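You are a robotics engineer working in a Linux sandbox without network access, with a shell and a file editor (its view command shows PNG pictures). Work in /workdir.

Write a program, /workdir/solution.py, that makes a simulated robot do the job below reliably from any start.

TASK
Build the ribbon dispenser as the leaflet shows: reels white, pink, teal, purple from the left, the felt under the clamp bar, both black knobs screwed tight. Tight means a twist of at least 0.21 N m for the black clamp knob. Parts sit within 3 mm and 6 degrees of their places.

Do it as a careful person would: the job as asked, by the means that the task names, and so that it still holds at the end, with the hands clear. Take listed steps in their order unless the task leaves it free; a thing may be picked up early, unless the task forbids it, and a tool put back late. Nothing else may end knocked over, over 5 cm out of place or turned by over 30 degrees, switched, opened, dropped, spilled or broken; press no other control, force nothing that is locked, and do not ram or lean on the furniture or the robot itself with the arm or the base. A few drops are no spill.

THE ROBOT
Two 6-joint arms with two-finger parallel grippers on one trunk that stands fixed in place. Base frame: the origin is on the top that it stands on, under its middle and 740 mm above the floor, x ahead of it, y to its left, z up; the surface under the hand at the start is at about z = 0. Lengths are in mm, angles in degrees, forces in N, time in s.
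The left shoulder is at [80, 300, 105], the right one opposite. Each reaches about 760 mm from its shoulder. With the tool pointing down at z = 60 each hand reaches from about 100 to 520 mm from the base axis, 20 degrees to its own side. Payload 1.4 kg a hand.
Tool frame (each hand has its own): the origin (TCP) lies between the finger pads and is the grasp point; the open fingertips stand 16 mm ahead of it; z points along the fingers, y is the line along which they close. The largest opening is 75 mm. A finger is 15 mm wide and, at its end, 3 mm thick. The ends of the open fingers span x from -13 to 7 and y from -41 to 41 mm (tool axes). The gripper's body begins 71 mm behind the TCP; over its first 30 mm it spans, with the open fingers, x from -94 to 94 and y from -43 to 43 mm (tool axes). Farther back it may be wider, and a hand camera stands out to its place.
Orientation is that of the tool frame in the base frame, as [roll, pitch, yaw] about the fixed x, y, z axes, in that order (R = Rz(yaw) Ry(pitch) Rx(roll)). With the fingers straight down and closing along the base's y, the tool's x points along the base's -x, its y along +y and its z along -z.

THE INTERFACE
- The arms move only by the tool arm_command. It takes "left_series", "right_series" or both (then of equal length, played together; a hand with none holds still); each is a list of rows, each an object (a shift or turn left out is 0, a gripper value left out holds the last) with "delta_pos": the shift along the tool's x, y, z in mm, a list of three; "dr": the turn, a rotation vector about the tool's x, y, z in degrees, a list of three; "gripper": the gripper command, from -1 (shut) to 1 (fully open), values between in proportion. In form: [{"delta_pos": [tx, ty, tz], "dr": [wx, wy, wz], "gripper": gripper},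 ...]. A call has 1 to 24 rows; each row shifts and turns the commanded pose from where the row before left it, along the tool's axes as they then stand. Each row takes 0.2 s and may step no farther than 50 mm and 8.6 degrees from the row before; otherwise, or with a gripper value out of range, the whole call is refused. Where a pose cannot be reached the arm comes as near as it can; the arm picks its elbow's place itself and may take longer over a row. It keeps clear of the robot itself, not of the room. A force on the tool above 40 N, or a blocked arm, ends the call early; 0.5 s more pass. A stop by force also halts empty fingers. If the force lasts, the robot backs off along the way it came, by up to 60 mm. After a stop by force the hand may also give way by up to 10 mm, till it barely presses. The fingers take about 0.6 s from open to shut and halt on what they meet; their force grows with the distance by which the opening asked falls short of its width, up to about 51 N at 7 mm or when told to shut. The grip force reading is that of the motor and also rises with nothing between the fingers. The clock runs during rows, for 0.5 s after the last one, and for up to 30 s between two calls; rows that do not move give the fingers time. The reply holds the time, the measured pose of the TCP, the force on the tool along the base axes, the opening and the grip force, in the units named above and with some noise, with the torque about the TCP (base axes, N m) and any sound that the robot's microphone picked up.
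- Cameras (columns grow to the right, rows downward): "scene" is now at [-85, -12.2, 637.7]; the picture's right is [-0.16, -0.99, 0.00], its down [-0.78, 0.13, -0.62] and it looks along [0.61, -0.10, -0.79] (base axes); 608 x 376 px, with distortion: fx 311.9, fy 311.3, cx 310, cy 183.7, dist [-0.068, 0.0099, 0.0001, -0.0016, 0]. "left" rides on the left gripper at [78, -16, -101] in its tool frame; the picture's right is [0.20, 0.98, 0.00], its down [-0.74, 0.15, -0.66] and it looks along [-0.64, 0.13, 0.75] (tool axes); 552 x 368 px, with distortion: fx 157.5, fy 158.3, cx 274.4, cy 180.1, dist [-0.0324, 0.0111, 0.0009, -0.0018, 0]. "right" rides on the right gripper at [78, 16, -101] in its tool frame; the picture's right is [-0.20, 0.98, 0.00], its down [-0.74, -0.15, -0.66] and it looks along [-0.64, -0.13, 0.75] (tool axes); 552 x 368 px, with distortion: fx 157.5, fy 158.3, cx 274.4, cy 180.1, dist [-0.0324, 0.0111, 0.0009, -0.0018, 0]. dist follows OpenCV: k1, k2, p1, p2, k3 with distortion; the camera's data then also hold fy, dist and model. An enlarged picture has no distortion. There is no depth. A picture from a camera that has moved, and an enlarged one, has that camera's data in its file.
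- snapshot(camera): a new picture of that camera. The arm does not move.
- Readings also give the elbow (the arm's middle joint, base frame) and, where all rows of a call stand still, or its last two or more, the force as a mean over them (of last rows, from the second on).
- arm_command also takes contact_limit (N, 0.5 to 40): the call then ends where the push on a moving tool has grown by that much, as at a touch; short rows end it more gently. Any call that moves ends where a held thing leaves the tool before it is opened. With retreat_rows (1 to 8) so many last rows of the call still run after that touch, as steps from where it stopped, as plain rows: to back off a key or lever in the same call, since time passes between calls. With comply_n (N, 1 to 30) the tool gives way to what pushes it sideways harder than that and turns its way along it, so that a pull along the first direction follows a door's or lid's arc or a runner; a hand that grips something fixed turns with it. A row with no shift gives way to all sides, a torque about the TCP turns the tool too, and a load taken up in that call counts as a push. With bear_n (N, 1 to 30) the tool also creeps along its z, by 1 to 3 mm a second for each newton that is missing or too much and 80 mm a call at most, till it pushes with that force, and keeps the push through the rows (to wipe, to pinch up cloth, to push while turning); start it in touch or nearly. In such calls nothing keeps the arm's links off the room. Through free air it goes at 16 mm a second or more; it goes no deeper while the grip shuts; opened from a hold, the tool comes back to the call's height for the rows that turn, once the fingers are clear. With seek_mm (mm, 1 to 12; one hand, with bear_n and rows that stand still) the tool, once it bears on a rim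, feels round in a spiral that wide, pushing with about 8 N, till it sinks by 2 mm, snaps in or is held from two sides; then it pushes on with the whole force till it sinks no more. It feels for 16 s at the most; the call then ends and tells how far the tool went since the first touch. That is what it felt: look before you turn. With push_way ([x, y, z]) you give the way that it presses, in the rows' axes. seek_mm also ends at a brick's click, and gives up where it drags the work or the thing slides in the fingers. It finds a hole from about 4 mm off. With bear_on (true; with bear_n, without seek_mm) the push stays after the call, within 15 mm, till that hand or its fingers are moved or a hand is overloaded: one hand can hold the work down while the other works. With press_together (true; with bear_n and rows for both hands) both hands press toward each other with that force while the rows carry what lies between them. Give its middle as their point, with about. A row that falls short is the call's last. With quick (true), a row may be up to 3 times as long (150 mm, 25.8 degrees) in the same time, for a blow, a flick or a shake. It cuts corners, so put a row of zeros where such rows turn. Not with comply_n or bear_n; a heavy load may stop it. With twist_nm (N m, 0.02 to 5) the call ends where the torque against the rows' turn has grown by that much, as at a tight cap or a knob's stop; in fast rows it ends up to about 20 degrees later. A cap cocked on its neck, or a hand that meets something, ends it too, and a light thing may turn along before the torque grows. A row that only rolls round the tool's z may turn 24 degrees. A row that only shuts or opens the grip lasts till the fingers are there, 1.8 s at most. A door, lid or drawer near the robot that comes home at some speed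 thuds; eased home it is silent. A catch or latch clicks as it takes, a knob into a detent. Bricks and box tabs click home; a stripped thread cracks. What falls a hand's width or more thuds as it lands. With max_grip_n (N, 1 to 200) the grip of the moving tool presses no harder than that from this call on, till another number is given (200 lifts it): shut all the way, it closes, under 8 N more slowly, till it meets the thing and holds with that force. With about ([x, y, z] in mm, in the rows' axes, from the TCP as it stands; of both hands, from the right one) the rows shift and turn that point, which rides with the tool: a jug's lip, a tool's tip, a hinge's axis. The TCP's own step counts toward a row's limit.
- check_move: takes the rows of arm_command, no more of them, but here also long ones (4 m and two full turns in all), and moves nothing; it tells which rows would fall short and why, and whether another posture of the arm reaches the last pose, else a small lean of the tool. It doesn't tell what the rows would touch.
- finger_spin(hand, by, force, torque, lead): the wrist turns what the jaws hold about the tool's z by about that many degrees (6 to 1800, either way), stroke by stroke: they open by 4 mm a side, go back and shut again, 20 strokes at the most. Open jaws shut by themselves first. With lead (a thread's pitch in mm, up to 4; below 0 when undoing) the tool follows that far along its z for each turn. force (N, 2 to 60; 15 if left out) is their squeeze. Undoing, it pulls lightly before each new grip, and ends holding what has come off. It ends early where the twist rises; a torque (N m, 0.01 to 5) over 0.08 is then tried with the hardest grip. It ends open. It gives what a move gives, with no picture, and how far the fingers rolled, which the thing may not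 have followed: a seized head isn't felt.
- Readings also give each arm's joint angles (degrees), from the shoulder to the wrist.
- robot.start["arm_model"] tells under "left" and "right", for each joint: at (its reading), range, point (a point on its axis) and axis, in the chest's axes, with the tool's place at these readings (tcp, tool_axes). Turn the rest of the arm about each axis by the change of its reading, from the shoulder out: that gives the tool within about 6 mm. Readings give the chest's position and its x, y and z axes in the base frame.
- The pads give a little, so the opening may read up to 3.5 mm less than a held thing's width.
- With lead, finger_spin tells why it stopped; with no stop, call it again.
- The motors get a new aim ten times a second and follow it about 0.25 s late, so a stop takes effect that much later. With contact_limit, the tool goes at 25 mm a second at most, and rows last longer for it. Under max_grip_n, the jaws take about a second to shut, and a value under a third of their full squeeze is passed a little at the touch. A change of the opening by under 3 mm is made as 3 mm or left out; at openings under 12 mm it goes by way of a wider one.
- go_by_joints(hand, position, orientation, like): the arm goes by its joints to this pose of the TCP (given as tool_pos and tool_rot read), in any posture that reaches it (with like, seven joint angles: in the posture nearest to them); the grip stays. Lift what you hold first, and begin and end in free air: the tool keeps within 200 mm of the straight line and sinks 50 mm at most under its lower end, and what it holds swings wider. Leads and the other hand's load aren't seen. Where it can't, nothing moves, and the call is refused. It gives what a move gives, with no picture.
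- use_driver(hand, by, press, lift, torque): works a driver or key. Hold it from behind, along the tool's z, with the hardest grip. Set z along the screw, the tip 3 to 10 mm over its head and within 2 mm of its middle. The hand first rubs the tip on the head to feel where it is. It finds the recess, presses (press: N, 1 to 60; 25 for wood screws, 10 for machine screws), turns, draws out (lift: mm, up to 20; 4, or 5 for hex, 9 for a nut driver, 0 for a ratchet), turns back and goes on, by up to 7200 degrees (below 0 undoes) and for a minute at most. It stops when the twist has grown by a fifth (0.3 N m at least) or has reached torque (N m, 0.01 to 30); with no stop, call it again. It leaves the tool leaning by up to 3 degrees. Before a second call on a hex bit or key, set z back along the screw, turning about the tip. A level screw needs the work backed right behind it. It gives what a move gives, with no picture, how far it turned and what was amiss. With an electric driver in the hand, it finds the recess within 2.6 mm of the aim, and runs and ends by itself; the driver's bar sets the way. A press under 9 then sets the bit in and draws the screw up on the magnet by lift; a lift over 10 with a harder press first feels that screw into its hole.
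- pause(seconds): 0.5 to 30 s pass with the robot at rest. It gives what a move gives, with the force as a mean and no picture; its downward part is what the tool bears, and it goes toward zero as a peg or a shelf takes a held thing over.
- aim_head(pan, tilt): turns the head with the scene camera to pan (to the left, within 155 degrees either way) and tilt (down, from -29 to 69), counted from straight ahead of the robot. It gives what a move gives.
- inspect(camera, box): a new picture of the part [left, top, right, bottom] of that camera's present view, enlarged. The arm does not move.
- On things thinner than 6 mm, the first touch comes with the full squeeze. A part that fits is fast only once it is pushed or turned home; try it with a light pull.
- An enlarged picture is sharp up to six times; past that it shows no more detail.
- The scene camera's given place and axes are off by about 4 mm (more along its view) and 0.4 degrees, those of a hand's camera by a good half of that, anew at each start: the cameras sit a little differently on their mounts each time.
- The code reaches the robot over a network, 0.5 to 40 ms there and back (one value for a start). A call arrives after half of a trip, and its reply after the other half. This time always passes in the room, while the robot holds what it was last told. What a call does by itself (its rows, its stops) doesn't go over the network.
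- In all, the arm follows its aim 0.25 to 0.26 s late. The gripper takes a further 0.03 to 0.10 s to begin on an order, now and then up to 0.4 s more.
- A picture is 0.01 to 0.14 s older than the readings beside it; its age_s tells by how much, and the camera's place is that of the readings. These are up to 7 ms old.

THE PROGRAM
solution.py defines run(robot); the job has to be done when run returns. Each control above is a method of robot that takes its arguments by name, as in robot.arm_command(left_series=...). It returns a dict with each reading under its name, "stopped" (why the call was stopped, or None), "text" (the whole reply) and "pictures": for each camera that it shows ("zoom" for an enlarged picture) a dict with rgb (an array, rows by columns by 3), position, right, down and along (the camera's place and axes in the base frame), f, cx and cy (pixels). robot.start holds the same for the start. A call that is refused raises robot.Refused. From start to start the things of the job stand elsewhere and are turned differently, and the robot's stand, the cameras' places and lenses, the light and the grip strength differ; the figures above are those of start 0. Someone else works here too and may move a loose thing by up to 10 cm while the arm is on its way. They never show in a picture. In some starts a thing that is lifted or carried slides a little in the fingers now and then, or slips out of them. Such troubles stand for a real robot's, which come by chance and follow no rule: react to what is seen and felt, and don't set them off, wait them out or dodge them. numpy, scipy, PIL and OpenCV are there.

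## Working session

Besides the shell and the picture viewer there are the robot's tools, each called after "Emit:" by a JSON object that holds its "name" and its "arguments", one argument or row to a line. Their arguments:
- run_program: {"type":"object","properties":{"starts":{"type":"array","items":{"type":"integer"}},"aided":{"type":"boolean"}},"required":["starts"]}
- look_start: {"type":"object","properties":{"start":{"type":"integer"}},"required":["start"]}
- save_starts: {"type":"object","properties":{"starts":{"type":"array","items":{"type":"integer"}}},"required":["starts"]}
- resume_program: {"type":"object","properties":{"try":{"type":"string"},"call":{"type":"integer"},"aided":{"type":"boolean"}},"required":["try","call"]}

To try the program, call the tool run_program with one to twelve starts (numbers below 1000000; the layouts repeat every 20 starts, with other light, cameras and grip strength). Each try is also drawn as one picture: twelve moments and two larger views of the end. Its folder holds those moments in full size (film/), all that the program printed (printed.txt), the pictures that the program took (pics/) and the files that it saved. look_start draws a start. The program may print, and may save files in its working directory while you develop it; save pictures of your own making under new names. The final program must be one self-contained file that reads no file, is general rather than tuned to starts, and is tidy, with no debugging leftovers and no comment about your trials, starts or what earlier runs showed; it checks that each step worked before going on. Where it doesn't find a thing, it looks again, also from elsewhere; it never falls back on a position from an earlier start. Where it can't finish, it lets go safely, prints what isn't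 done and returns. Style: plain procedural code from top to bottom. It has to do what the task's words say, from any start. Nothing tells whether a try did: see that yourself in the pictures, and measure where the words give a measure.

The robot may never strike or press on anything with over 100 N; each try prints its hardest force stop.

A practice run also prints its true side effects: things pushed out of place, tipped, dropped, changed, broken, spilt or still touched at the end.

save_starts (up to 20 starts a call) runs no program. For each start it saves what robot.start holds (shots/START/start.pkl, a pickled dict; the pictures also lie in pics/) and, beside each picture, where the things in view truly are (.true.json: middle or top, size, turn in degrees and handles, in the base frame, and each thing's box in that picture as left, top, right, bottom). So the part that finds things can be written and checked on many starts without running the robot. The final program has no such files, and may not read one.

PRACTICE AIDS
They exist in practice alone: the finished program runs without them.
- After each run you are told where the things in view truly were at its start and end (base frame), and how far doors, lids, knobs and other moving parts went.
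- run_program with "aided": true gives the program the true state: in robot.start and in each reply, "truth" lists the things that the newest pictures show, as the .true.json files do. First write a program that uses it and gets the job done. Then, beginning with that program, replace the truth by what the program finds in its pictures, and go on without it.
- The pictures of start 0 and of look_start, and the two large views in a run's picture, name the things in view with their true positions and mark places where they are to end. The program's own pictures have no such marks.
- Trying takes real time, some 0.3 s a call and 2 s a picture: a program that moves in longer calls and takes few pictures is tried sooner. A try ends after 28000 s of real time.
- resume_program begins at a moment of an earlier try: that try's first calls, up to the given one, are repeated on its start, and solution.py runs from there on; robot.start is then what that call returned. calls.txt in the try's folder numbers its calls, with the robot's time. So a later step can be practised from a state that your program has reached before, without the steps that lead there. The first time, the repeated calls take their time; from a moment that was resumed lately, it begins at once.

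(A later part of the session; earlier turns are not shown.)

```bash
cd /workdir && cat src/c_fit.py src/d_arm.py
```

```text
# ---------------------------------------------------------------- pictures and fitting shapes to them
# Poses are chains of named frames and fixed transforms. A view is a picture with its camera's chain. A body is a
# shape with its chain. Fitting changes the named frames until the bodies' edges lie on the pictures' edges.

def chained(frames, chain):
    T = np.eye(4)
    for link in chain:
        T = T @ (frames[link] if isinstance(link, str) else link)
    return T


def camera_pose(picture):
    T = np.eye(4)
    axes = np.c_[picture["right"], picture["down"], picture["along"]]
    T[:3, :3] = Rotation.from_matrix(axes).as_matrix()
    T[:3, 3] = picture["position"]
    return T


def make_view(picture, chain):
    rgb = np.ascontiguousarray(picture["rgb"][:, :, :3])
    return {"chain": chain, "rgb": rgb, "smooth": cv2.GaussianBlur(rgb.astype(np.float32), (0, 0), 0.8),
            "focal": np.array([picture["f"], picture.get("fy", picture["f"])], float),
            "centre": np.array([picture["cx"], picture["cy"]], float) - 0.5,
            "dist": np.array(picture.get("dist", np.zeros(5)), float), "size": np.array(rgb.shape[1::-1])}


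def project(view, points):
    """Pixels of points given in the camera's axes."""
    xy = np.clip(points[:, :2] / np.maximum(points[:, 2:], 1.0), -3, 3)
    k1, k2, p1, p2, k3 = view["dist"]
    x, y = xy.T
    r2 = x * x + y * y
    gain = 1 + r2 * (k1 + r2 * (k2 + r2 * k3))
    bent = np.c_[x * gain + 2 * p1 * x * y + p2 * (r2 + 2 * x * x), y * gain + 2 * p2 * x * y + p1 * (r2 + 2 * y * y)]
    return bent * view["focal"] + view["centre"]


def sample(image, pixels):
    pixels = np.asarray(pixels, np.float32)
    return cv2.remap(image, pixels[..., 0], pixels[..., 1], cv2.INTER_LINEAR, borderMode=cv2.BORDER_REPLICATE)


def edge_distances(view):
    """For each of 12 edge directions, how far every pixel is from an edge of about that direction."""
    if "distances" not in view:
        level = cv2.GaussianBlur(np.log(view["smooth"] + 20), (0, 0), 0.8)
        gx, gy = cv2.Scharr(level, cv2.CV_32F, 1, 0) / 32, cv2.Scharr(level, cv2.CV_32F, 0, 1) / 32
        best = np.argmax(gx ** 2 + gy ** 2, axis=2)[:, :, None]
        gx, gy = np.take_along_axis(gx, best, 2)[:, :, 0], np.take_along_axis(gy, best, 2)[:, :, 0]
        low = max(0.018, 3 * np.median(np.hypot(gx, gy))) * 1e4
        found = cv2.Canny((gx * 1e4).astype(np.int16), (gy * 1e4).astype(np.int16), low, 1.6 * low, L2gradient=True)
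        direction = np.degrees(np.arctan2(gy, gx))
        maps = []
        for k in range(12):
            fitting = (found > 0) & (np.abs((direction - 15 * k + 90) % 180 - 90) < 17)
            distance = cv2.distanceTransform((~fitting).astype(np.uint8), cv2.DIST_L2, 3)
            maps.append(np.pad(np.minimum(distance, 99), 1, constant_values=99))
        view["distances"] = np.array(maps)
    return view["distances"]


def visible_edges(frames, view, body, scenery, free=()):
    """A body's visible edge samples in a view: pixels, normals, weights and the pixels' slopes by the free frames."""
    camera, T = chained(frames, view["chain"]), chained(frames, body["chain"])
    rows = outline_samples(body["shape"], carry(inv(T), camera[:3, 3]))
    world = carry(T, rows[:, :3])
    local = carry(inv(camera), world)
    pixels = project(view, local)
    keep = (local[:, 2] > 20) & np.all((pixels > 2) & (pixels < view["size"] - 3), axis=1)
    for other in [body] + [b for b in scenery if b["name"] != body["name"] and b["spares"] != view["chain"][0]]:
        if not keep.any():
            break
        back = inv(chained(frames, other["chain"]))
        for planes, _ in other["shape"]["solids"]:
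            grown = -0.15 if other is body else other["halo"]
            keep[keep] = ~hidden_by(planes, carry(back, camera[:3, 3]), carry(back, world[keep]), grown)
    rows, world, local, pixels = rows[keep], world[keep], local[keep], pixels[keep]
    run = project(view, local + 0.1 * rows[:, 3:6] @ (camera[:3, :3].T @ T[:3, :3]).T) - pixels
    weights = rows[:, 12] * np.minimum(1, np.linalg.norm(run, axis=1) * 10 * SPACING / 5)
    by_point = np.stack([project(view, local + 0.01 * camera[k, :3]) - pixels for k in range(3)], axis=2) * 100
    slopes = np.zeros((len(rows), 2, 6 * len(free)))
    for chain, sign in ((body["chain"], 1), (view["chain"], -1)):
        for i, link in enumerate(chain):
            if isinstance(link, str) and link in free:
                F, k = chained(frames, chain[:i + 1]), 6 * list(free).index(link)
                swing = np.radians(np.cross(F[:3, :3].T, (world - F[:3, 3])[:, None]))
                slopes[:, :, k:k + 3] += sign * by_point @ F[:3, :3]
                slopes[:, :, k + 3:k + 6] += sign * by_point @ swing.transpose(0, 2, 1)
    return pixels, unit(run[:, ::-1] * (1, -1)), weights, slopes


def match_edges(view, pixels, normals, reach):
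    """For each sample, how far along its normal the likeliest picture edge lies, and how clear that edge is."""
    steps = np.arange(-reach - 2, reach + 3)
    lines = pixels[:, None] + steps[:, None] * normals[:, None]
    along = 1.3 * (normals[:, ::-1] * (1, -1))[:, None]
    colours = (sample(view["smooth"], lines - along) + sample(view["smooth"], lines)
               + sample(view["smooth"], lines + along)) / 3
    change = (colours[:, 2:] - colours[:, :-2]) / (colours.mean(axis=(1, 2), keepdims=True) + 20)
    strength = np.linalg.norm(change, axis=2)
    before, middle, after = strength[:, :-2], strength[:, 1:-1], strength[:, 2:]
    clear = np.where((middle >= before) & (middle > after), np.clip((middle - 0.03) / 0.15, 0, 1), 0)
    merit = clear * (1 + np.minimum(middle, 1)) * np.exp(-(steps[2:-2] / reach) ** 2)
    at = np.arange(len(pixels)), merit.argmax(axis=1)
    bend = np.minimum(before[at] - 2 * middle[at] + after[at], -1e-6)
    return steps[2:-2][at[1]] + np.clip(0.5 * (before[at] - after[at]) / bend, -0.5, 0.5), clear[at]


def search(frames, views, bodies, scenery, spreads, tries=3000):
    """Coarse fit: an annealed random search over the frames named in spreads. Returns the share of edges met."""
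    random = np.random.default_rng(0)
    sigma = np.concatenate(list(spreads.values()))
    tables = []
    for view in views:
        seen = [visible_edges(frames, view, body, scenery, spreads) for body in bodies]
        pixels, normals, weights, slopes = (np.concatenate(part) for part in zip(*seen))
        if weights.sum() > 5:
            pick = np.searchsorted(np.cumsum(weights), np.linspace(0.002, 0.998, 160) * weights.sum())
            turn = np.round(np.degrees(np.arctan2(normals[pick, 1], normals[pick, 0])) / 15).astype(int) % 12
            tables.append((edge_distances(view), pixels[pick], turn, slopes[pick] * sigma, weights.sum()))
    if not tables:
        return 0.0
    _, sway, ways = np.linalg.svd(np.vstack([t[3].reshape(-1, len(sigma)) for t in tables]), full_matrices=False)
    sway = sway / np.sqrt(160 * len(tables)) + 1e-6
    guesses = random.normal(size=(tries, len(sigma))) * 1.2
    guesses[0] = 0
    blur = max(3.0, 0.25 * np.sqrt(np.sum(sway[:3] ** 2)))
    while True:
        score = 0.0
        for distances, pixels, turn, slopes, weight in tables:
            spots = (guesses @ (slopes @ ways.T).reshape(-1, len(sigma)).T).reshape(len(guesses), -1, 2) + pixels + 1.5
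            column = np.clip(spots[..., 0], 0, distances.shape[2] - 1).astype(int)
            row = np.clip(spots[..., 1], 0, distances.shape[1] - 1).astype(int)
            score = score + weight * np.mean(1 / (1 + (distances[turn, row, column] / blur) ** 2), axis=1)
        score = score / sum(t[4] for t in tables)
        order = np.argsort(0.004 * np.sum(guesses ** 2, axis=1) - score)
        if blur < 1.3:
            break
        best = guesses[order[:tries // 40]]
        jitter = np.minimum(0.6, 0.9 * blur / sway) * random.uniform(0.2, 1, size=(14 * len(best), 1))
        guesses = np.vstack([best, np.repeat(best, 14, axis=0) + jitter * random.normal(size=jitter.shape)])
        blur *= 0.82
    for name, step in zip(spreads, (guesses[order[0]] @ ways * sigma).reshape(-1, 6)):
        frames[name] = nudged(frames[name], step)
    return score[order[0]]


def refine(frames, views, bodies, scenery, spreads, expected, reaches=(6, 4, 3, 2, 2)):
    """Fine fit by robust least squares, drawn toward the expected frames. Returns each body's share of edges met."""
    prior = 1 / np.concatenate(list(spreads.values())) ** 2
    for reach in reaches:
        slopes, misses, weights, met = [np.zeros((0, len(prior)))], [[]], [[]], {b["name"]: [0, 0] for b in bodies}
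        for view in views:
            for body in bodies:
                pixels, normals, weight, slope = visible_edges(frames, view, body, scenery, spreads)
                if len(pixels):
                    miss, clear = match_edges(view, pixels, normals, reach)
                    slopes.append(np.einsum("ni,nij->nj", normals, slope))
                    misses.append(miss)
                    weights.append(weight * clear)
                    met[body["name"]][0] += np.sum(weight * (clear > 0.15) * (np.abs(miss) < 1.3))
                    met[body["name"]][1] += np.sum(weight)
        slopes, misses, weights = np.vstack(slopes), np.concatenate(misses), np.concatenate(weights)
        drift = np.concatenate([step_between(expected[name], frames[name]) for name in spreads])
        step = np.zeros(len(prior))
        for width in (0.5 * reach, 0.35 * reach, 0.3 * reach):
            trust = 0.25 * weights / (1 + ((misses - slopes @ step) / width) ** 2)
            normal = slopes.T @ (slopes * trust[:, None]) + np.diag(prior)
            step = np.linalg.solve(normal, slopes.T @ (trust * misses) - prior * drift)
        for name, part in zip(spreads, step.reshape(-1, 6)):
            frames[name] = nudged(frames[name], part)
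    doubt = dict(zip(spreads, np.sqrt(np.diag(np.linalg.inv(normal))).reshape(-1, 6)))
    return {name: good / max(total, 15) for name, (good, total) in met.items()}, doubt


def make_body(name, form, chain, halo=1.0, spares=None):
    """A body hides what lies behind it or within its halo, except from the camera that it spares."""
    return {"name": name, "shape": form, "chain": chain, "halo": halo, "spares": spares}


# ---------------------------------------------------------------- the arms
# Readings come from the motors and differ from the true pose. Each arm keeps an estimate of that difference (six
# joint offsets and a shift), which is renewed whenever its camera has placed the hand. Goals are true poses.

JOINTS = [0, 1, 3, 4, 5, 6]
OFFSET_SPREAD = np.array([1, 1, 1, 1.5, 1.5, 1.5, 3, 3, 3]) ** 2


class Failed(Exception):
    """A step of the job did not work."""


def make_arm(start, hand):
    model, chest = start["arm_model"][hand], np.array(start["chest position"])
    rest = pose(model["tcp"] + chest)
    rest[:3, :3] = Rotation.from_matrix(np.transpose(model["tool_axes"])).as_matrix()
    return {"at": np.array(model["at"])[JOINTS], "range": np.array(model["range"])[JOINTS], "rest": rest,
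            "point": np.array(model["point"])[JOINTS] + chest, "axis": unit(np.array(model["axis"])[JOINTS]),
            "offsets": np.zeros(9), "aim": pose(start[hand + "_tool_pos"], *start[hand + "_tool_rot"])}


def forward(arm, joints):
    """The tool's pose at these joint angles, its slopes by them (mm and degrees a degree), and the joints' places."""
    T, axes, points = np.eye(4), [], []
    for axis, point, angle in zip(arm["axis"], arm["point"], joints - arm["at"]):
        axes.append(T[:3, :3] @ axis)
        points.append(carry(T, point))
        turn = np.eye(4)
        turn[:3, :3] = cv2.Rodrigues(axis * np.radians(angle))[0]
        turn[:3, 3] = point - turn[:3, :3] @ point
        T = T @ turn
    T = T @ arm["rest"]
    return T, np.vstack([np.radians(np.cross(axes, T[:3, 3] - points)).T, np.transpose(axes)]), np.array(points)


def gap(A, B):
    """The shift and turn from A to B along the base's axes."""
    return np.r_[B[:3, 3] - A[:3, 3], np.degrees(cv2.Rodrigues(B[:3, :3] @ A[:3, :3].T)[0].ravel())]


def bridged(A, shift_and_turn):
    """A shifted and turned along the base's axes."""
    return nudged(A, (np.reshape(shift_and_turn, (2, 3)) @ A[:3, :3]).ravel())


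def solve_joints(arm, goal, joints=None):
    """Joint angles for a pose, and the least room (degrees) that they leave; far below 0 if it is out of reach."""
    joints = np.array(arm["at"] if joints is None else joints, float)
    weight = np.array([1, 1, 1, 4, 4, 4.0])
    for _ in range(40):
        T, slopes, _ = forward(arm, joints)
        miss, slopes = gap(T, goal) * weight, slopes * weight[:, None]
        if np.linalg.norm(miss) < 0.02:
            room = np.minimum(joints - arm["range"][:, 0], arm["range"][:, 1] - joints)
            return joints, np.min(room - (0, 0, 22, 0, 0, 0))
        step = np.linalg.solve(slopes.T @ slopes + 0.01 * np.eye(6), slopes.T @ miss)
        joints += step * min(1, 20 / np.abs(step).max())
        joints[2] = max(joints[2], 4)
    return joints, -100.0


def offset_slopes(arm, joints):
    return np.c_[forward(arm, joints)[1], np.eye(6, 3)]


def take_reading(job, reply):
    job["reply"] = reply
    for hand, arm in job["arms"].items():
        arm["read"] = pose(reply[hand + "_tool_pos"], *reply[hand + "_tool_rot"])
        arm["joints"] = np.array(reply[hand + "_joint angles"])[JOINTS]
        arm["opening"] = reply[hand + "_gripper_width"]
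        job["frames"][hand] = bridged(arm["read"], offset_slopes(arm, arm["joints"]) @ arm["offsets"])
    return reply


def learn_offsets(job, hand):
    """Renew the arm's offsets so that they explain where its camera has just placed the hand."""
    arm = job["arms"][hand]
    slopes = offset_slopes(arm, arm["joints"])
    miss = gap(arm["read"], job["frames"][hand]) - slopes @ arm["offsets"]
    spread = slopes * OFFSET_SPREAD
    arm["offsets"] += spread.T @ np.linalg.solve(spread @ slopes.T + 1e-6 * np.eye(6), miss)


def as_read(arm, goal):
    """The reading at which the tool truly is at goal."""
    joints = solve_joints(arm, goal, arm["joints"])[0] - arm["offsets"][:6]
    return bridged(goal, -offset_slopes(arm, joints) @ arm["offsets"])


def rows_between(A, B, stride, turn=7.0):
    whole = gap(A, B)
    count = int(max(1, np.ceil(np.linalg.norm(whole[:3]) / stride), np.ceil(np.linalg.norm(whole[3:]) / turn)))
    stations = [bridged(A, whole * k / count) for k in range(count + 1)]
    steps = [step_between(a, b) for a, b in zip(stations, stations[1:])]
    return [{"delta_pos": s[:3].tolist(), "dr": s[3:].tolist()} for s in steps]


def grip_value(opening):
    return float(np.clip(opening / 37.5 - 1, -1, 1))


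def lifted(arm, T, height, tilt):
    """T raised to height, with the fingers tilted away from the shoulder by so many degrees more."""
    outward = unit((T[:3, 3] - arm["point"][0]) * (1, 1, 0))
    return bridged(T, np.r_[0, 0, max(0, height - T[2, 3]), tilt * np.cross(outward, UP)])


def within_reach(arm, aim):
    """The aim, tilted as little as it takes to keep the joints off their ends."""
    for tilt in range(0, 31, 3):
        tilted = lifted(arm, aim, aim[2, 3], tilt)
        if solve_joints(arm, tilted, arm["joints"])[1] > 0.5:
            return tilted
    return aim


def send(job, hand, aims, stride=30.0, opening=None):
    """Lead the commanded pose through aims (as read). Returns why the arm stopped short, or None."""
    arm, rows = job["arms"][hand], []
    for aim in aims:
        aim = within_reach(arm, aim)
        rows += rows_between(arm["aim"], aim, stride)
        arm["aim"] = aim
    if opening is not None:
        rows[0]["gripper"] = grip_value(opening)
    for first in range(0, len(rows), 24):
        reply = take_reading(job, job["robot"].arm_command(**{hand + "_series": rows[first:first + 24]}))
        log(job, 'send', hand, len(rows), 'at', job["frames"][hand][:3, 3], 'lag', gap(arm["read"], arm["aim"]), 'F', reply[hand + "_contact_force"], 'w', arm["opening"], reply["stopped"] or '', [l for l in reply["text"].split("\n") if not l.startswith(('left_','right_','chest','head','t:'))] or '')  # DBG
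        if reply["stopped"] or "out of reach" in reply["text"]:
            arm["aim"] = arm["read"]
            return reply["stopped"] or "out of reach"
    return None


def move(job, hand, *goals, **options):
    """Move through true poses."""
    arm = job["arms"][hand]
    return send(job, hand, [as_read(arm, goal) for goal in goals], **options)


def set_grip(job, hand, opening, force=200):
    rows = [{"gripper": grip_value(opening)}]
    reply = take_reading(job, job["robot"].arm_command(**{hand + "_series": rows}, max_grip_n=force))
    log(job, 'grip', hand, opening, '->', reply[hand + "_gripper_width"], reply[hand + "_grasp_force"], 'F', reply[hand + "_contact_force"], reply["stopped"] or '')  # DBG
    return job["arms"][hand]["opening"]


def pointing(position, yaw=0.0, tilt=0.0):
    """A tool pose: fingers down, closing along y and the camera at -x; then tilted forward and turned by yaw."""
    return pose(position, y=-tilt, z=yaw) @ np.diag([-1.0, 1, -1, 1])
```

```bash
cd /workdir && cat src/e_look.py src/f_route.py
```

```text
# ---------------------------------------------------------------- looking at the things

def kind_of(name):
    return "reel" if name in REEL_ORDER else name.split()[0]


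def body_of(job, name):
    """A part as a body. It lies by itself, sits on the base, or is in a hand, where it may have slipped."""
    holder = job["holder"].get(name)
    chain = [holder, "slip", name] if holder in SIDE else [holder, name] if holder else [name]
    return make_body(name, SHAPES[kind_of(name)], chain, -0.3 if name in BOARDS else 0.3)


def place_of(job, name):
    return chained(job["frames"], body_of(job, name)["chain"])


def hand_over(job, name, holder):
    """From now on the part moves with holder (None: it lies by itself)."""
    T = place_of(job, name)
    job["frames"][name] = inv(job["frames"][holder]) @ T if holder else T
    job["holder"][name], job["frames"]["slip"] = holder, np.eye(4)


def tool_for(job, name, T):
    """The pose of the tool that brings the held part to T."""
    return T @ inv(job["frames"]["slip"] @ job["frames"][name])


def load_of(job, hand):
    return [name for name, holder in job["holder"].items() if holder == hand]


def fingers_of(job, hand, opening=None):
    half = (opening or job["arms"][hand]["opening"]) / 2
    return [make_body(f"{hand} finger {side}", FINGERS[side], [hand, pose((0, side * half, 0))]) for side in (-1, 1)]


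def scenery(job):
    """Everything that may hide an edge from a camera."""
    bodies = [body_of(job, name) for name in job["holder"]] + [make_body("robot", form, []) for form in (FEET, SHOULDERS)]
    for hand, arm in job["arms"].items():
        points, cube = forward(arm, arm["joints"])[2], np.vstack(prism(circle(38, count=8), -34, 34, 2))
        links = shape(solids=[(points[k] + cube, points[k + 1] + cube) for k in (0, 1, 2)])
        bodies += fingers_of(job, hand) + [make_body("palm", PALM, [hand], 2.0), make_body("arm", links, [], 1.0, hand),
                                           make_body("camera", CAMERAS[hand], [hand], 1.0, hand)]
    return bodies


def corners_of(job, *names):
    return np.vstack([carry(place_of(job, n), points) for n in names for _, points in SHAPES[kind_of(n)]["solids"]])


def look(job, camera, points=None, margin=8.0):
    """A new view: the camera's whole picture, or an enlarged one around points (with a margin in mm)."""
    whole = job["whole"][camera]
    if points is None:
        return make_view(job["robot"].snapshot(camera=camera)["pictures"][camera], whole["chain"])
    local = carry(inv(chained(job["frames"], whole["chain"])), points)
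    local[:, 2] = np.maximum(local[:, 2], 20)
    pixels, room = project(whole, local), margin * whole["focal"] / local[:, 2:]
    low, high = np.clip([(pixels - room).min(axis=0), (pixels + room).max(axis=0)], 0, whole["size"])
    half = np.maximum((high - low) / 2, whole["size"] / 11)
    middle = np.clip((low + high) / 2, half, whole["size"] - half)
    box = [int(v) for v in np.r_[middle - half, middle + half]]
    return make_view(job["robot"].inspect(camera=camera, box=box)["pictures"]["zoom"], whole["chain"])


def fit(job, views, names, spreads, coarse=()):
    """Fit the frames in spreads to the named parts' edges. Each (frame, parts) in coarse is searched for first."""
    frames = job["frames"]
    spreads = {name: np.array(spread, float) for name, spread in spreads.items()}
    expected, others = dict(frames), scenery(job)
    for frame, parts in coarse:
        search(frames, views, [body_of(job, n) for n in parts], others, {frame: spreads[frame]})
    met, doubt = refine(frames, views, [body_of(job, n) for n in names], others, spreads, expected)
    log(job, 'fit', {k: round(float(v), 2) for k, v in met.items()}, *[f"{k}: {step_between(expected[k], frames[k])} +-{doubt[k]}" for k in spreads])  # DBG
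    for view in views: shot(job, view, [body_of(job, n) for n in names], others)  # DBG
    for hand in job["arms"]:
        if hand in spreads:
            learn_offsets(job, hand)
    return met


def calibrate_mount(job, hand):
    """Place the hand's camera on the hand by looking at the open fingers. Returns whether they were seen well."""
    frames, mount = job["frames"], hand + " mount"
    view = look(job, hand, carry(frames[hand], [(6, y, z) for y in (-58, 58) for z in (16, -45)]), 3)
    spreads, expected = {mount: np.array([2.5, 2.5, 4.5, 0.2, 0.2, 0.2])}, dict(frames)
    search(frames, [view], fingers_of(job, hand), [], spreads)
    met = refine(frames, [view], fingers_of(job, hand), [], spreads, expected)[0]
    log(job, 'mount', hand, met, step_between(expected[mount], frames[mount]))  # DBG
    shot(job, view, fingers_of(job, hand), [])  # DBG
    if min(met.values()) < 0.75:
        frames[mount] = expected[mount]
    return min(met.values()) >= 0.75


def begin(robot):
    start = robot.start
    job = {"robot": robot, "frames": {"scene": camera_pose(start["pictures"]["scene"])}, "holder": {}, "done": {},
           "arms": {hand: make_arm(start, hand) for hand in SIDE},
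           "whole": {"scene": make_view(start["pictures"]["scene"], ["scene"])}}
    take_reading(job, start)
    for hand in SIDE:
        job["frames"][hand + " mount"] = inv(job["frames"][hand]) @ camera_pose(start["pictures"][hand])
        job["whole"][hand] = make_view(start["pictures"][hand], [hand, hand + " mount"])
    return job


# ---------------------------------------------------------------- keeping clear

DIRECTIONS = np.vstack([np.eye(3), *(carry(pose(y=-rise), (1, 0, 0)) @ pose(z=turn)[:3, :3]
                                     for rise in (0, 25, 45, 65) for turn in range(0, 360, 45))])


def solids_of(frames, bodies):
    """The bodies' convex solids in the robot's frame: planes, corners, and extents along x, y, z and other directions."""
    found = []
    for body in bodies:
        T = chained(frames, body["chain"])
        for planes, points in body["shape"]["solids"]:
            points = carry(T, points)
            extents = points @ DIRECTIONS.T
            found.append((planes @ inv(T), points, extents.min(axis=0), extents.max(axis=0)))
    return found


def obstacles(job, hand, without=()):
    names = [name for name, holder in job["holder"].items() if holder != hand and name not in without]
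    bodies = [body_of(job, name) for name in names]
    if "base" in names:
        bodies += [make_body("backdrop", STUDS_AND_BACKDROP, ["base"]), make_body("feet", FEET, [])]
    return solids_of(job["frames"], bodies)


def separation(solids, others, least=30.0):
    """The least distance between two sets of solids, counted up to least. It is negative where they overlap."""
    for planes, points, low, high in solids:
        for other_planes, other_points, other_low, other_high in others:
            apart = max(np.max(low - other_high), np.max(other_low - high))
            if apart < least:
                apart = max(apart, np.max((other_points @ planes[:, :3].T).min(axis=0) + planes[:, 3]),
                            np.max((points @ other_planes[:, :3].T).min(axis=0) + other_planes[:, 3]))
                least = min(least, apart)
    return least


def clearance(job, hand, poses, others, opening=None, floor=True):
    """The least distance of the hand and its load at these poses from the other solids, and from the table."""
    load = [body_of(job, name) for name in load_of(job, hand)]
    bodies = fingers_of(job, hand, opening) + [make_body("", form, [hand]) for form in (PALM, CAMERAS[hand])] + load
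    solids = [found for T in poses for found in solids_of({**job["frames"], hand: T}, bodies)]
    return separation(solids, others, min([30.0] + [low[2] for _, _, low, _ in solids if floor]))


def least_room(arm, poses):
    """The least room that the joints have left at these poses."""
    joints, rooms = None, []
    for T in poses:
        joints, room = solve_joints(arm, T, joints)
        rooms.append(room)
        if room < -50:
            break
    return min(rooms)


def stations(A, B, stride=25.0):
    whole = gap(A, B)
    count = int(max(np.linalg.norm(whole[:3]) / stride, np.linalg.norm(whole[3:]) / 12)) + 1
    return [bridged(A, whole * k / count) for k in range(count + 1)]


def pushed_out(T):
    """T moved straight away from the nearer shoulder, if it is close to that."""
    outward = (T[:3, 3] - (SHOULDER_X, np.copysign(SHOULDER_Y, T[1, 3]), 0)) * (1, 1, 0)
    return moved(T, unit(outward) * max(0, 175 - np.linalg.norm(outward)))


def clear_of_robot(job, hand, T):
    """Whether the hand can come down to T. Close to a shoulder, the robot is asked."""
    if np.allclose(pushed_out(T), T):
        return True
    arm, above = job["arms"][hand], moved(T, (0, 0, 45))
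    way = [arm["aim"], pointing((260, SHOULDER_Y * SIDE[hand], 130), 0, 12), pushed_out(above), above, T]
    rows = [row for A, B in zip(way, way[1:]) for row in rows_between(A, B, 1000, 360)]
    answer = job["robot"].check_move(**{hand + "_series": rows})["text"]
    log(job, 'check', step_between(pointing((0, 0, 0)), T)[3:], answer[:150])  # DBG
    return "every row is in reach" in answer


def halfway(arm, A, B):
    """The pose midway between A and B, turned as it is when the joints have gone half their way."""
    M = forward(arm, (solve_joints(arm, A)[0] + solve_joints(arm, B)[0]) / 2)[0]
    M[:3, 3] = (A[:3, 3] + B[:3, 3]) / 2
    return M


def plan_way(job, hand, goal, opening):
    """The corners of the lowest way across to above goal that is clear of everything."""
    arm, start, others = job["arms"][hand], job["frames"][hand], obstacles(job, hand)
    opening, shoulders = max(opening or 0, arm["opening"]), solids_of({}, [make_body("robot", SHOULDERS, [])])
    best = None
    for height in min(start[2, 3], goal[2, 3]) + np.arange(0, 150, 15):
        for tilt in (0, 12, 25):
            A, B = lifted(arm, start, height, tilt), lifted(arm, goal, height, tilt)
            corners = [A, pushed_out(A), halfway(arm, pushed_out(A), pushed_out(B)), pushed_out(B), B]
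            legs = [stations(a, b) for a, b in zip(corners, corners[1:])]
            room = least_room(arm, sum(legs, []))
            clear = min(clearance(job, hand, sum(legs, []), others, opening),
                        clearance(job, hand, legs[1] + legs[2], shoulders, opening) + 16)
            merit = min(clear, 16) + 0.5 * min(room, 3) - 0.01 * height - 0.01 * tilt
            if best is None or merit > best[0]:
                best = merit, corners, clear, room
            if room >= 3:
                break
        if best[2] >= 16 and best[3] >= 3:
            break
    log(job, 'travel', hand, 'z', round(best[1][0][2, 3]), round(best[1][-1][2, 3]), 'clear', round(best[2], 1), 'room', round(best[3], 1))  # DBG
    return best[1]


def travel(job, hand, goal, opening=None):
    """Go up, across and down to goal."""
    arm = job["arms"][hand]
    for _ in range(3):
        start, way = job["frames"][hand], plan_way(job, hand, goal, opening)
        stop = move(job, hand, lifted(arm, start, min(start[2, 3] + 25, way[0][2, 3]), 0), *way, goal, opening=opening)
        if stop is None:
            return
        if stop != "out of reach":
            break
    raise Failed(f"the {hand} arm was stopped on its way")


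def reach(job, hand, goal, tolerance=1.0, stride=8.0, tries=3):
    """Go straight to a goal nearby, and make up for what the arm trails."""
    arm = job["arms"][hand]
    for _ in range(tries):
        if send(job, hand, [bridged(arm["aim"], gap(job["frames"][hand], goal))], stride):
            raise Failed(f"the {hand} hand met something")
        if np.linalg.norm(gap(job["frames"][hand], goal)[:3]) < tolerance:
            break


def park(job, hand):
    spot = pointing((135, 490 * SIDE[hand], 150), 35 * SIDE[hand], 8)
    if np.linalg.norm(gap(job["frames"][hand], spot)) > 40:
        travel(job, hand, spot)
```

```bash
cd /workdir && cat src/g_handle.py src/h_screw.py
```

```text
# ---------------------------------------------------------------- picking and placing

ROUGH, FINE = (6, 6, 6, 2.5, 2.5, 2.5), (2, 2, 2, 0.5, 0.5, 0.5)
LYING = (3, 3, 3, 2, 2, 2)
SLIP = np.array([1, 0.3, 1, 0.4, 2.5, 0.4])    # a held part moves mostly between the pads, and turns about their normal
HALF_TURN = pose(z=180)

# Ways into an entry, as (y, height above the entry, roll). A reel barely fits between its uprights, so one flange
# goes in first and presses its upright aside.
STRAIGHT = [(0, 4.5, 0), (0, -5, 0)]
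ASKEW = [(-1.5, 10.5, 12), (-1.5, 3.3, 12), (-6.5, 2.8, 12), (-6.5, -6, 12)]


def tip_at(point, yaw, tilt):
    """The tool's pose with the middle of the fingertips' ends at point."""
    return pointing(point, yaw, tilt) @ pose((0, 0, -16))


def strip_handling(kind, tip, force, level):
    return {"hands": ("left", "right"), "width": 22, "force": force, "open": 42, "entry": STUD_TOP - level, "let go": 4,
            "grips": [tip_at((0, 24, tip + 0.1 * tilt), -90, tilt) for tilt in (5, 15, 25, 35)],
            "alike": [np.eye(4), HALF_TURN], "probes": [(0, -STUD_Y, 0), (0, STUD_Y, 0)], "tolerance": (0.9, 0.9),
            "way in": STRAIGHT, "rests": 0}


HANDLING = {
    "felt": strip_handling("felt", -1.0, 15, BASE_TOP),
    "bar": strip_handling("bar", 1.0, 35, BASE_TOP + THICKNESS["felt"]),
    "knob": {"hands": ("right", "left"), "width": 26, "force": 35, "open": 44, "entry": STUD_TOP - CLAMP_TOP, "let go": 7,
             "grips": [tip_at((0, 0, 3 + 0.1 * abs(tilt)), 0, tilt) for tilt in (5, 20, 35, -8, -20, -32, 48)],
             "alike": [pose(z=turn) for turn in range(0, 360, 20)], "probes": [(0, 0, 0)], "tolerance": (0.8, 0.8),
             "way in": STRAIGHT, "rests": 5.7},
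    "upright": {"hands": ("left", "right"), "width": 11.5, "force": 200, "open": 28, "entry": TAB, "let go": 1.3,
                "grips": [pointing((14, 0, 62), 0, tilt) for tilt in (25, 32, 40, 48)], "alike": [np.eye(4), HALF_TURN],
                "probes": [(-30, 0, 0), (30, 0, 0)], "tolerance": (0.7, 0.6), "way in": STRAIGHT, "rests": 0},
    "reel": {"hands": ("right", "left"), "width": 29.5, "force": 30, "open": 46, "entry": 39.7, "let go": 9,
             "grips": [tip_at((0, 0, 13), 0, tilt) for tilt in (25, 32, 40, 48)],
             "alike": [flip @ pose(y=turn) for flip in (np.eye(4), HALF_TURN) for turn in range(0, 360, 15)],
             "probes": [(-9, 0, -24), (9, 0, -24)], "tolerance": (1.5, 1.2), "way in": ASKEW, "rests": 0}}


def standing(job):
    return [name for name, holder in job["holder"].items() if holder not in SIDE]


def place_hand(job, hand):
    """Find the hand's true pose from all that its camera sees."""
    return fit(job, [look(job, hand)], standing(job), {hand: ROUGH}, [(hand, standing(job))])


def cramped(arm, poses, wanted):
    """The cost of poses at which the joints have less room than wanted."""
    room = least_room(arm, poses)
    return 0.6 * max(0, wanted - room) + 3 * max(0, 2 - room)


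def best_seat(job, hand, name, seat, grip):
    """How cramped the hand is when it puts the part in with this grip, and the seat: a knob's is turned to suit."""
    rule, base = HANDLING[kind_of(name)], job["frames"]["base"]
    seats = [seat @ turn for turn in rule["alike"]] if kind_of(name) == "knob" else [seat]
    costs = [cramped(job["arms"][hand], [moved(base @ T @ grip, (0, 0, z)) for z in (0, rule["entry"] + 15)], 8)
             + 0.06 * (base @ T @ grip)[0, 0] for T in seats]
    return min(costs), seats[np.argmin(costs)]


def plan_grip(job, name, seat):
    """The best hand and grip to take a part to its seat with, and the turn onto its like that goes with them."""
    rule, lying = HANDLING[kind_of(name)], place_of(job, name)
    best, shoulders = (-15,), solids_of({}, [make_body("robot", SHOULDERS, [])])
    for rank, hand in enumerate(rule["hands"]):
        arm, things = job["arms"][hand], obstacles(job, hand, BOARDS + (name,))
        boards = obstacles(job, hand, [n for n in job["holder"] if n not in BOARDS])
        for order, grip in enumerate(rule["grips"]):
            if -1.5 * rank - 0.3 * order < best[0]:
                break
            cost, goal = best_seat(job, hand, name, seat, grip)
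            for turn in rule["alike"]:
                T = lying @ turn @ grip
                away = np.linalg.norm(gap(T, job["frames"]["base"] @ goal @ grip)[3:])
                merit = -1.5 * rank - 0.3 * order - cost - 0.005 * away
                if T[2, 2] > -0.5 or merit < best[0]:
                    continue
                merit -= cramped(arm, [T, moved(T, (0, 0, 45))], 6)
                if merit > best[0]:
                    merit -= max(0, 8 - clearance(job, hand, [T, moved(T, (0, 0, 25))], things, rule["open"], False))
                    merit -= 2 * max(0, 1 - clearance(job, hand, [T], boards, rule["open"], kind_of(name) != "felt"))
                    merit -= 0.15 * max(0, 10 - clearance(job, hand, [T], shoulders, rule["open"], False))
                if merit > best[0] and clear_of_robot(job, hand, T):
                    best = merit, hand, grip, turn
    log(job, 'PLAN', name, round(best[0], 1), *([best[1], 'tilt', round(180 - lean(best[2])), 'pick', step_between(pointing((0, 0, 0)), lying @ best[3] @ best[2])[3:]] if len(best) > 1 else []))  # DBG
    if len(best) == 1:
        raise Failed(f"no way to take hold of {name}")
    return best[1:]


def clear_way(job, hand):
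    """Send the other hand aside."""
    other = "left" if hand == "right" else "right"
    if SIDE[other] * job["frames"][other][1, 3] < 400:
        park(job, other)


def see_lying(job, hand, name):
    met = fit(job, [look(job, hand, corners_of(job, name), 15)], standing(job), {hand: FINE, name: LYING}, [(name, [name])])
    if met[name] < 0.5:
        raise Failed(f"{name} is not where it was")


def grips(job, hand, name):
    return abs(job["arms"][hand]["opening"] - HANDLING[kind_of(name)]["width"]) < 4


def see_held(job, hand, name):
    if not grips(job, hand, name):
        raise Failed(f"{name} is not in the hand")
    views, before = [look(job, hand, corners_of(job, name), 12)], job["frames"]["slip"]
    for scale in (2.5, 6):
        if fit(job, views, [name], {"slip": scale * SLIP}, [("slip", [name])])[name] > 0.45:
            return
        job["frames"]["slip"] = before
    raise Failed(f"{name} has slipped")


def take(job, name, seat):
    """Pick a loose part up, with a grip that suits its seat."""
    rule, frames = HANDLING[kind_of(name)], job["frames"]
    hand, grip, turn = plan_grip(job, name, seat)
    frames[name] = frames[name] @ turn
    clear_way(job, hand)
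    travel(job, hand, moved(frames[name] @ grip, (0, 0, 45)), rule["open"])
    place_hand(job, hand)
    for height in (22, 0):
        see_lying(job, hand, name)
        reach(job, hand, moved(frames[name] @ grip, (0, 0, height)), 1.2, tries=2 if height else 3)
    see_lying(job, hand, name)
    if np.linalg.norm(gap(frames[hand], frames[name] @ grip)[:3]) > 1.8:
        reach(job, hand, frames[name] @ grip)
    log(job, 'GRIP', name, step_between(frames[name] @ grip, frames[hand]))  # DBG
    set_grip(job, hand, 0, rule["force"])
    job["came from"] = frames[name]
    hand_over(job, name, hand)
    reach(job, hand, moved(frames[hand], (0, 0, 30)), tries=1)
    see_held(job, hand, name)
    log(job, 'HELD', name, step_between(inv(grip), frames["slip"] @ frames[name]))  # DBG


def set_down(job, name, T):
    """Lay the held part down at T, and draw the hand away."""
    hand = job["holder"][name]
    travel(job, hand, moved(tool_for(job, name, T), (0, 0, 25)))
    place_hand(job, hand)
    reach(job, hand, moved(tool_for(job, name, T), (0, 0, 1)), 1.5, 4, tries=2)
    set_grip(job, hand, job["arms"][hand]["opening"] + 14)
    hand_over(job, name, None)
    reach(job, hand, moved(job["frames"][hand], (0, 0, 40)), tries=1)


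def built_up(job):
    return ["base"] + [name for name, holder in job["holder"].items() if holder == "base"]


def look_at_seat(job, hand, name, seat):
    """Views of a part near its seat, with the base around it. A strip's far end is seen by the head."""
    base = job["frames"]["base"]
    if name in THICKNESS:
        return [look(job, hand, carry(base @ seat, np.vstack(prism(rectangle(65, 60, 40, 60), 0, 40, 2)))),
                look(job, "scene", carry(base @ seat, np.vstack(prism(rectangle(22, 45, 8, -75), 0, 40, 2))))]
    around = np.vstack(prism(rectangle(58, 50, 5, np.clip(seat[1, 3], -80, 80)), BASE_TOP, BASE_TOP + 1, 2))
    return [look(job, hand, np.vstack([corners_of(job, name), carry(base, around)]))]


def watch(job, hand, name, seat):
    """Find the held part and the base in the same pictures. Returns how far its probe points are from their places."""
    built, probes = built_up(job), HANDLING[kind_of(name)]["probes"]
    met = fit(job, look_at_seat(job, hand, name, seat), built + [name], {hand: FINE, "slip": SLIP},
              [(hand, built), ("slip", [name])])
    if met[name] < 0.5:
        see_held(job, hand, name)
    if max(met[n] for n in built if kind_of(n) in ("base", "upright")) < 0.5:
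        raise Failed("the base is not where it was")
    return carry(inv(job["frames"]["base"] @ seat) @ place_of(job, name), probes) - probes


def steer(job, hand, name, goal, lead=None, detour=(), share=1):
    """Take the held part toward goal (in the base's frame), by way of steps around it.

    The command leads the arm by lead, or by as much as it does now."""
    arm, frames = job["arms"][hand], job["frames"]
    miss = gap(frames[hand], tool_for(job, name, frames["base"] @ goal))
    aim = bridged(arm["read"], share * miss + (gap(arm["read"], arm["aim"]) if lead is None else lead))
    if send(job, hand, [bridged(aim, step) for step in detour] + [aim], 4):
        raise Failed(f"{name} met something")


def line_up(job, hand, name, hover):
    """Bring the held part to hover. It arrives by the same stroke each time, so that the joints' friction repeats."""
    across = unit(np.cross(UP, job["frames"][hand][:3, 3] - job["arms"][hand]["point"][0]))
    stroke = [np.r_[10 * UP + 4 * across, 1.5, 1.5, 2], np.r_[10 * UP, 0, 0, 0]]
    watch(job, hand, name, hover)
    for _ in range(6):
        steer(job, hand, name, hover, detour=stroke)
        miss = watch(job, hand, name, hover)
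        aside = np.max(np.abs(miss[:, :2]) / HANDLING[kind_of(name)]["tolerance"])
        log(job, 'MISS', step_between(job["frames"]["base"] @ hover, place_of(job, name)), round(aside, 1), 'hover', 0)  # DBG
        if aside < 1 and np.abs(miss[:, 2]).max() < 2.5:
            break


def dip(job, hand, name, way):
    """Lead the part along a way into its entry. Returns whether it went in."""
    for goal in way[:-1]:
        reach(job, hand, tool_for(job, name, job["frames"]["base"] @ goal), 1.2, 4)
    steer(job, hand, name, way[-1])
    miss = watch(job, hand, name, way[-1])
    log(job, 'MISS', step_between(job["frames"]["base"] @ way[-1], place_of(job, name)), round(miss[:, 2].max(), 1), 'dip', 0)  # DBG
    return miss[:, 2].max() < 3 and np.abs(miss[:, :2]).max() < 4


def lower(job, hand, name, seat, lead):
    """Lower the part that has entered; where it catches, shake it under a light push. Returns whether it is down."""
    rule, stuck = HANDLING[kind_of(name)], 0
    height = step_between(job["frames"]["base"] @ seat, place_of(job, name))[2]
    for step in range(12):
        goal = moved(seat, (0, 0, max(height - (6 if stuck else 9), rule["let go"] - 5)))
        star = [np.r_[carry(pose(z=160 * k + 50 * step), (7, 0, 0)), 0, 0, 0] for k in range(5) if stuck]
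        steer(job, hand, name, goal, lead, star, np.array((1, 1, 1, 0.4, 0.4, 1)) if stuck else 1)
        miss = watch(job, hand, name, seat)[:, 2]
        log(job, 'MISS', step_between(job["frames"]["base"] @ seat, place_of(job, name)), round(miss.max(), 1), 'lower', stuck)  # DBG
        if miss.max() < rule["let go"] + 0.3 * stuck:
            return True
        stuck, height = stuck + 1 if height - miss.mean() < 1.5 else 0, miss.mean()
        if stuck > 3:
            break
    return False


def insert(job, hand, name, seat):
    """Feed the held part into its seat. Where it catches, lift it and try again a little to the side."""
    arm, rule = job["arms"][hand], HANDLING[kind_of(name)]
    for attempt in range(8):
        dither = carry(pose(z=137 * attempt), (0.4 * ((attempt + 2) // 4), 0, rule["entry"]))
        hover, *way = [seat @ pose(dither + (0, y, z), x=roll) for y, z, roll in rule["way in"]]
        line_up(job, hand, name, hover)
        above, lead = arm["aim"], gap(arm["read"], arm["aim"])
        if dip(job, hand, name, way) and lower(job, hand, name, seat, lead):
            return
        if send(job, hand, [lifted(arm, arm["aim"], above[2, 3] + 8, 0), above], 4):
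            break
    raise Failed(f"{name} does not go in")


def see_seated(job, hand, name, seat):
    """How far the part is from its seat: mm sideways, mm too high, and degrees of tilt; endless if it is not seen."""
    probes, before = HANDLING[kind_of(name)]["probes"], job["frames"][name]
    met = fit(job, look_at_seat(job, hand, name, seat), built_up(job), {hand: FINE, name: (1, 1, 2.5, 1.5, 1.5, 0.7)},
              [(hand, ["base"]), (name, [name])])
    T = inv(seat) @ job["frames"][name]
    log(job, 'FINAL', name, step_between(pose(), T), round(met[name], 2))  # DBG
    if met[name] < 0.5:
        job["frames"][name] = before
        return np.inf, np.inf, np.inf
    return np.linalg.norm(T[:2, 3]), np.max((carry(T, probes) - probes)[:, 2]), lean(T)


def put_in(job, name, seat):
    """Carry the held part to its seat, let it go there, and see that it has come to rest as it should."""
    rule, frames, hand = HANDLING[kind_of(name)], job["frames"], job["holder"][name]
    seat = best_seat(job, hand, name, seat, tool_for(job, name, pose()))[1]
    clear_way(job, hand)
    travel(job, hand, tool_for(job, name, moved(frames["base"] @ seat, (0, 0, rule["entry"] + rule["way in"][0][1] + 11))))
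    see_held(job, hand, name)
    place_hand(job, hand)
    insert(job, hand, name, seat)
    set_grip(job, hand, rule["width"] + 9)
    frames[name], job["holder"][name] = moved(seat, (0, 0, rule["rests"])), "base"
    move(job, hand, moved(frames[hand], (0, 0, 42 if kind_of(name) == "upright" else 30)), stride=8)
    aside, high, tilt = see_seated(job, hand, name, seat)
    if aside > 2 or high > rule["rests"] + 2.2 or tilt > 4:
        hand_over(job, name, None)
        raise Failed(f"{name} is not down in its place")
# ---------------------------------------------------------------- screwing the knobs down

TIGHT_READING = 0.55    # N m as read: about 0.1 of it is the wrist's friction, the rest is twice the least twist asked


def plan_strokes(job, name):
    """The hand that can turn the knob farthest in one stroke, the yaw at which a stroke begins, and its angle."""
    centre, best = place_of(job, name)[:3, 3], (0,)
    for hand, arm in job["arms"].items():
        things, free = obstacles(job, hand, [n for n in job["holder"] if n in (name, "felt", "bar")]), 0
        for yaw in range(-210, 211, 15):
            poses = [pointing(centre + (0, 0, z), yaw) for z in (21, 60)]
            outward = centre - arm["point"][0]
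            fine = (abs(yaw - np.degrees(np.arctan2(outward[1], outward[0]))) < 130 and least_room(arm, poses) > 5
                    and clearance(job, hand, poses[:1], things, 40, False) > 8)
            free = free + 1 if fine else 0
            angle = min(180, (free - 1) // 2 * 30)
            merit = angle - 0.05 * np.linalg.norm(outward) + 0.01 * free
            if angle >= 60 and merit > best[0]:
                best = merit, hand, yaw - ((free - 1) * 15 - angle) / 2, angle
    log(job, 'STROKES', name, best)  # DBG
    if not best[0]:
        raise Failed(f"no hand can turn {name}")
    return best[1:]


def roll(job, hand, angle, pace, **options):
    """Turn the tool about its z. Returns the twist that it then exerts, and whether the torque stopped it."""
    arm, count = job["arms"][hand], int(np.ceil(abs(angle) / pace))
    reply = take_reading(job, job["robot"].arm_command(**{hand + "_series": [{"dr": [0, 0, angle / count]}] * count}, **options))
    arm["aim"] = arm["read"] if reply["stopped"] or "out of reach" in reply["text"] else arm["aim"] @ pose(z=angle)
    log(job, 'roll', round(angle), reply[hand + "_moment"], reply[hand + "_contact_force"], arm["opening"], (reply["stopped"] or '')[:60])  # DBG
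    return reply[hand + "_moment"][2], bool(reply["stopped"])


def screw_down(job, name, seat):
    """Turn the knob down stroke by stroke, till it is on the bar and bears the twist."""
    frames = job["frames"]
    hand, first, angle = plan_strokes(job, name)

    def above_knob(height):
        return pointing(carry(frames["base"] @ seat, (0, 0, frames[name][2, 3] - seat[2, 3] + height)), first)

    def turned():
        return (first - heading(frames[hand] @ pointing((0, 0, 0))) + 60) % 360 - 60

    clear_way(job, hand)
    travel(job, hand, above_knob(50), 42)
    place_hand(job, hand)
    reach(job, hand, above_knob(35), tries=1)
    for _ in range(int(3600 / angle)):
        aside, high, tilt = see_seated(job, hand, name, seat @ pose(z=heading(frames[name]) - heading(seat)))
        if aside > 2.5 or high > 9:
            if frames[name][2, 3] - seat[2, 3] > 4.5:
                hand_over(job, name, None)
            raise Failed(f"{name} is not on its stud")
        reach(job, hand, above_knob(20.5), 1.3)
        if set_grip(job, hand, 0, 200 if high < 1.2 else 30) < 20:
            raise Failed(f"the fingers missed {name}")
        if high > 4:
            send(job, hand, [moved(job["arms"][hand]["aim"], (0, 0, -3))])
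        twist, held = roll(job, hand, angle, 12, twist_nm=0.2)
        firm = 0
        while held and firm < 2 and turned() < angle + 6:
            twist = roll(job, hand, 3, 3)[0]
            firm = firm + 1 if twist > TIGHT_READING else 0
            held = twist > 0.1 or high < 1.2
        set_grip(job, hand, 42)
        if firm == 2:
            reach(job, hand, moved(frames[hand], (0, 0, 30)), tries=1)
            if see_seated(job, hand, name, seat @ pose(z=heading(frames[name]) - heading(seat)))[1] > 1:
                raise Failed(f"{name} is jammed above the bar")
            log(job, 'TIGHT', name, twist)  # DBG
            return
        roll(job, hand, -turned(), 16)
    raise Failed(f"{name} does not get tight")
```

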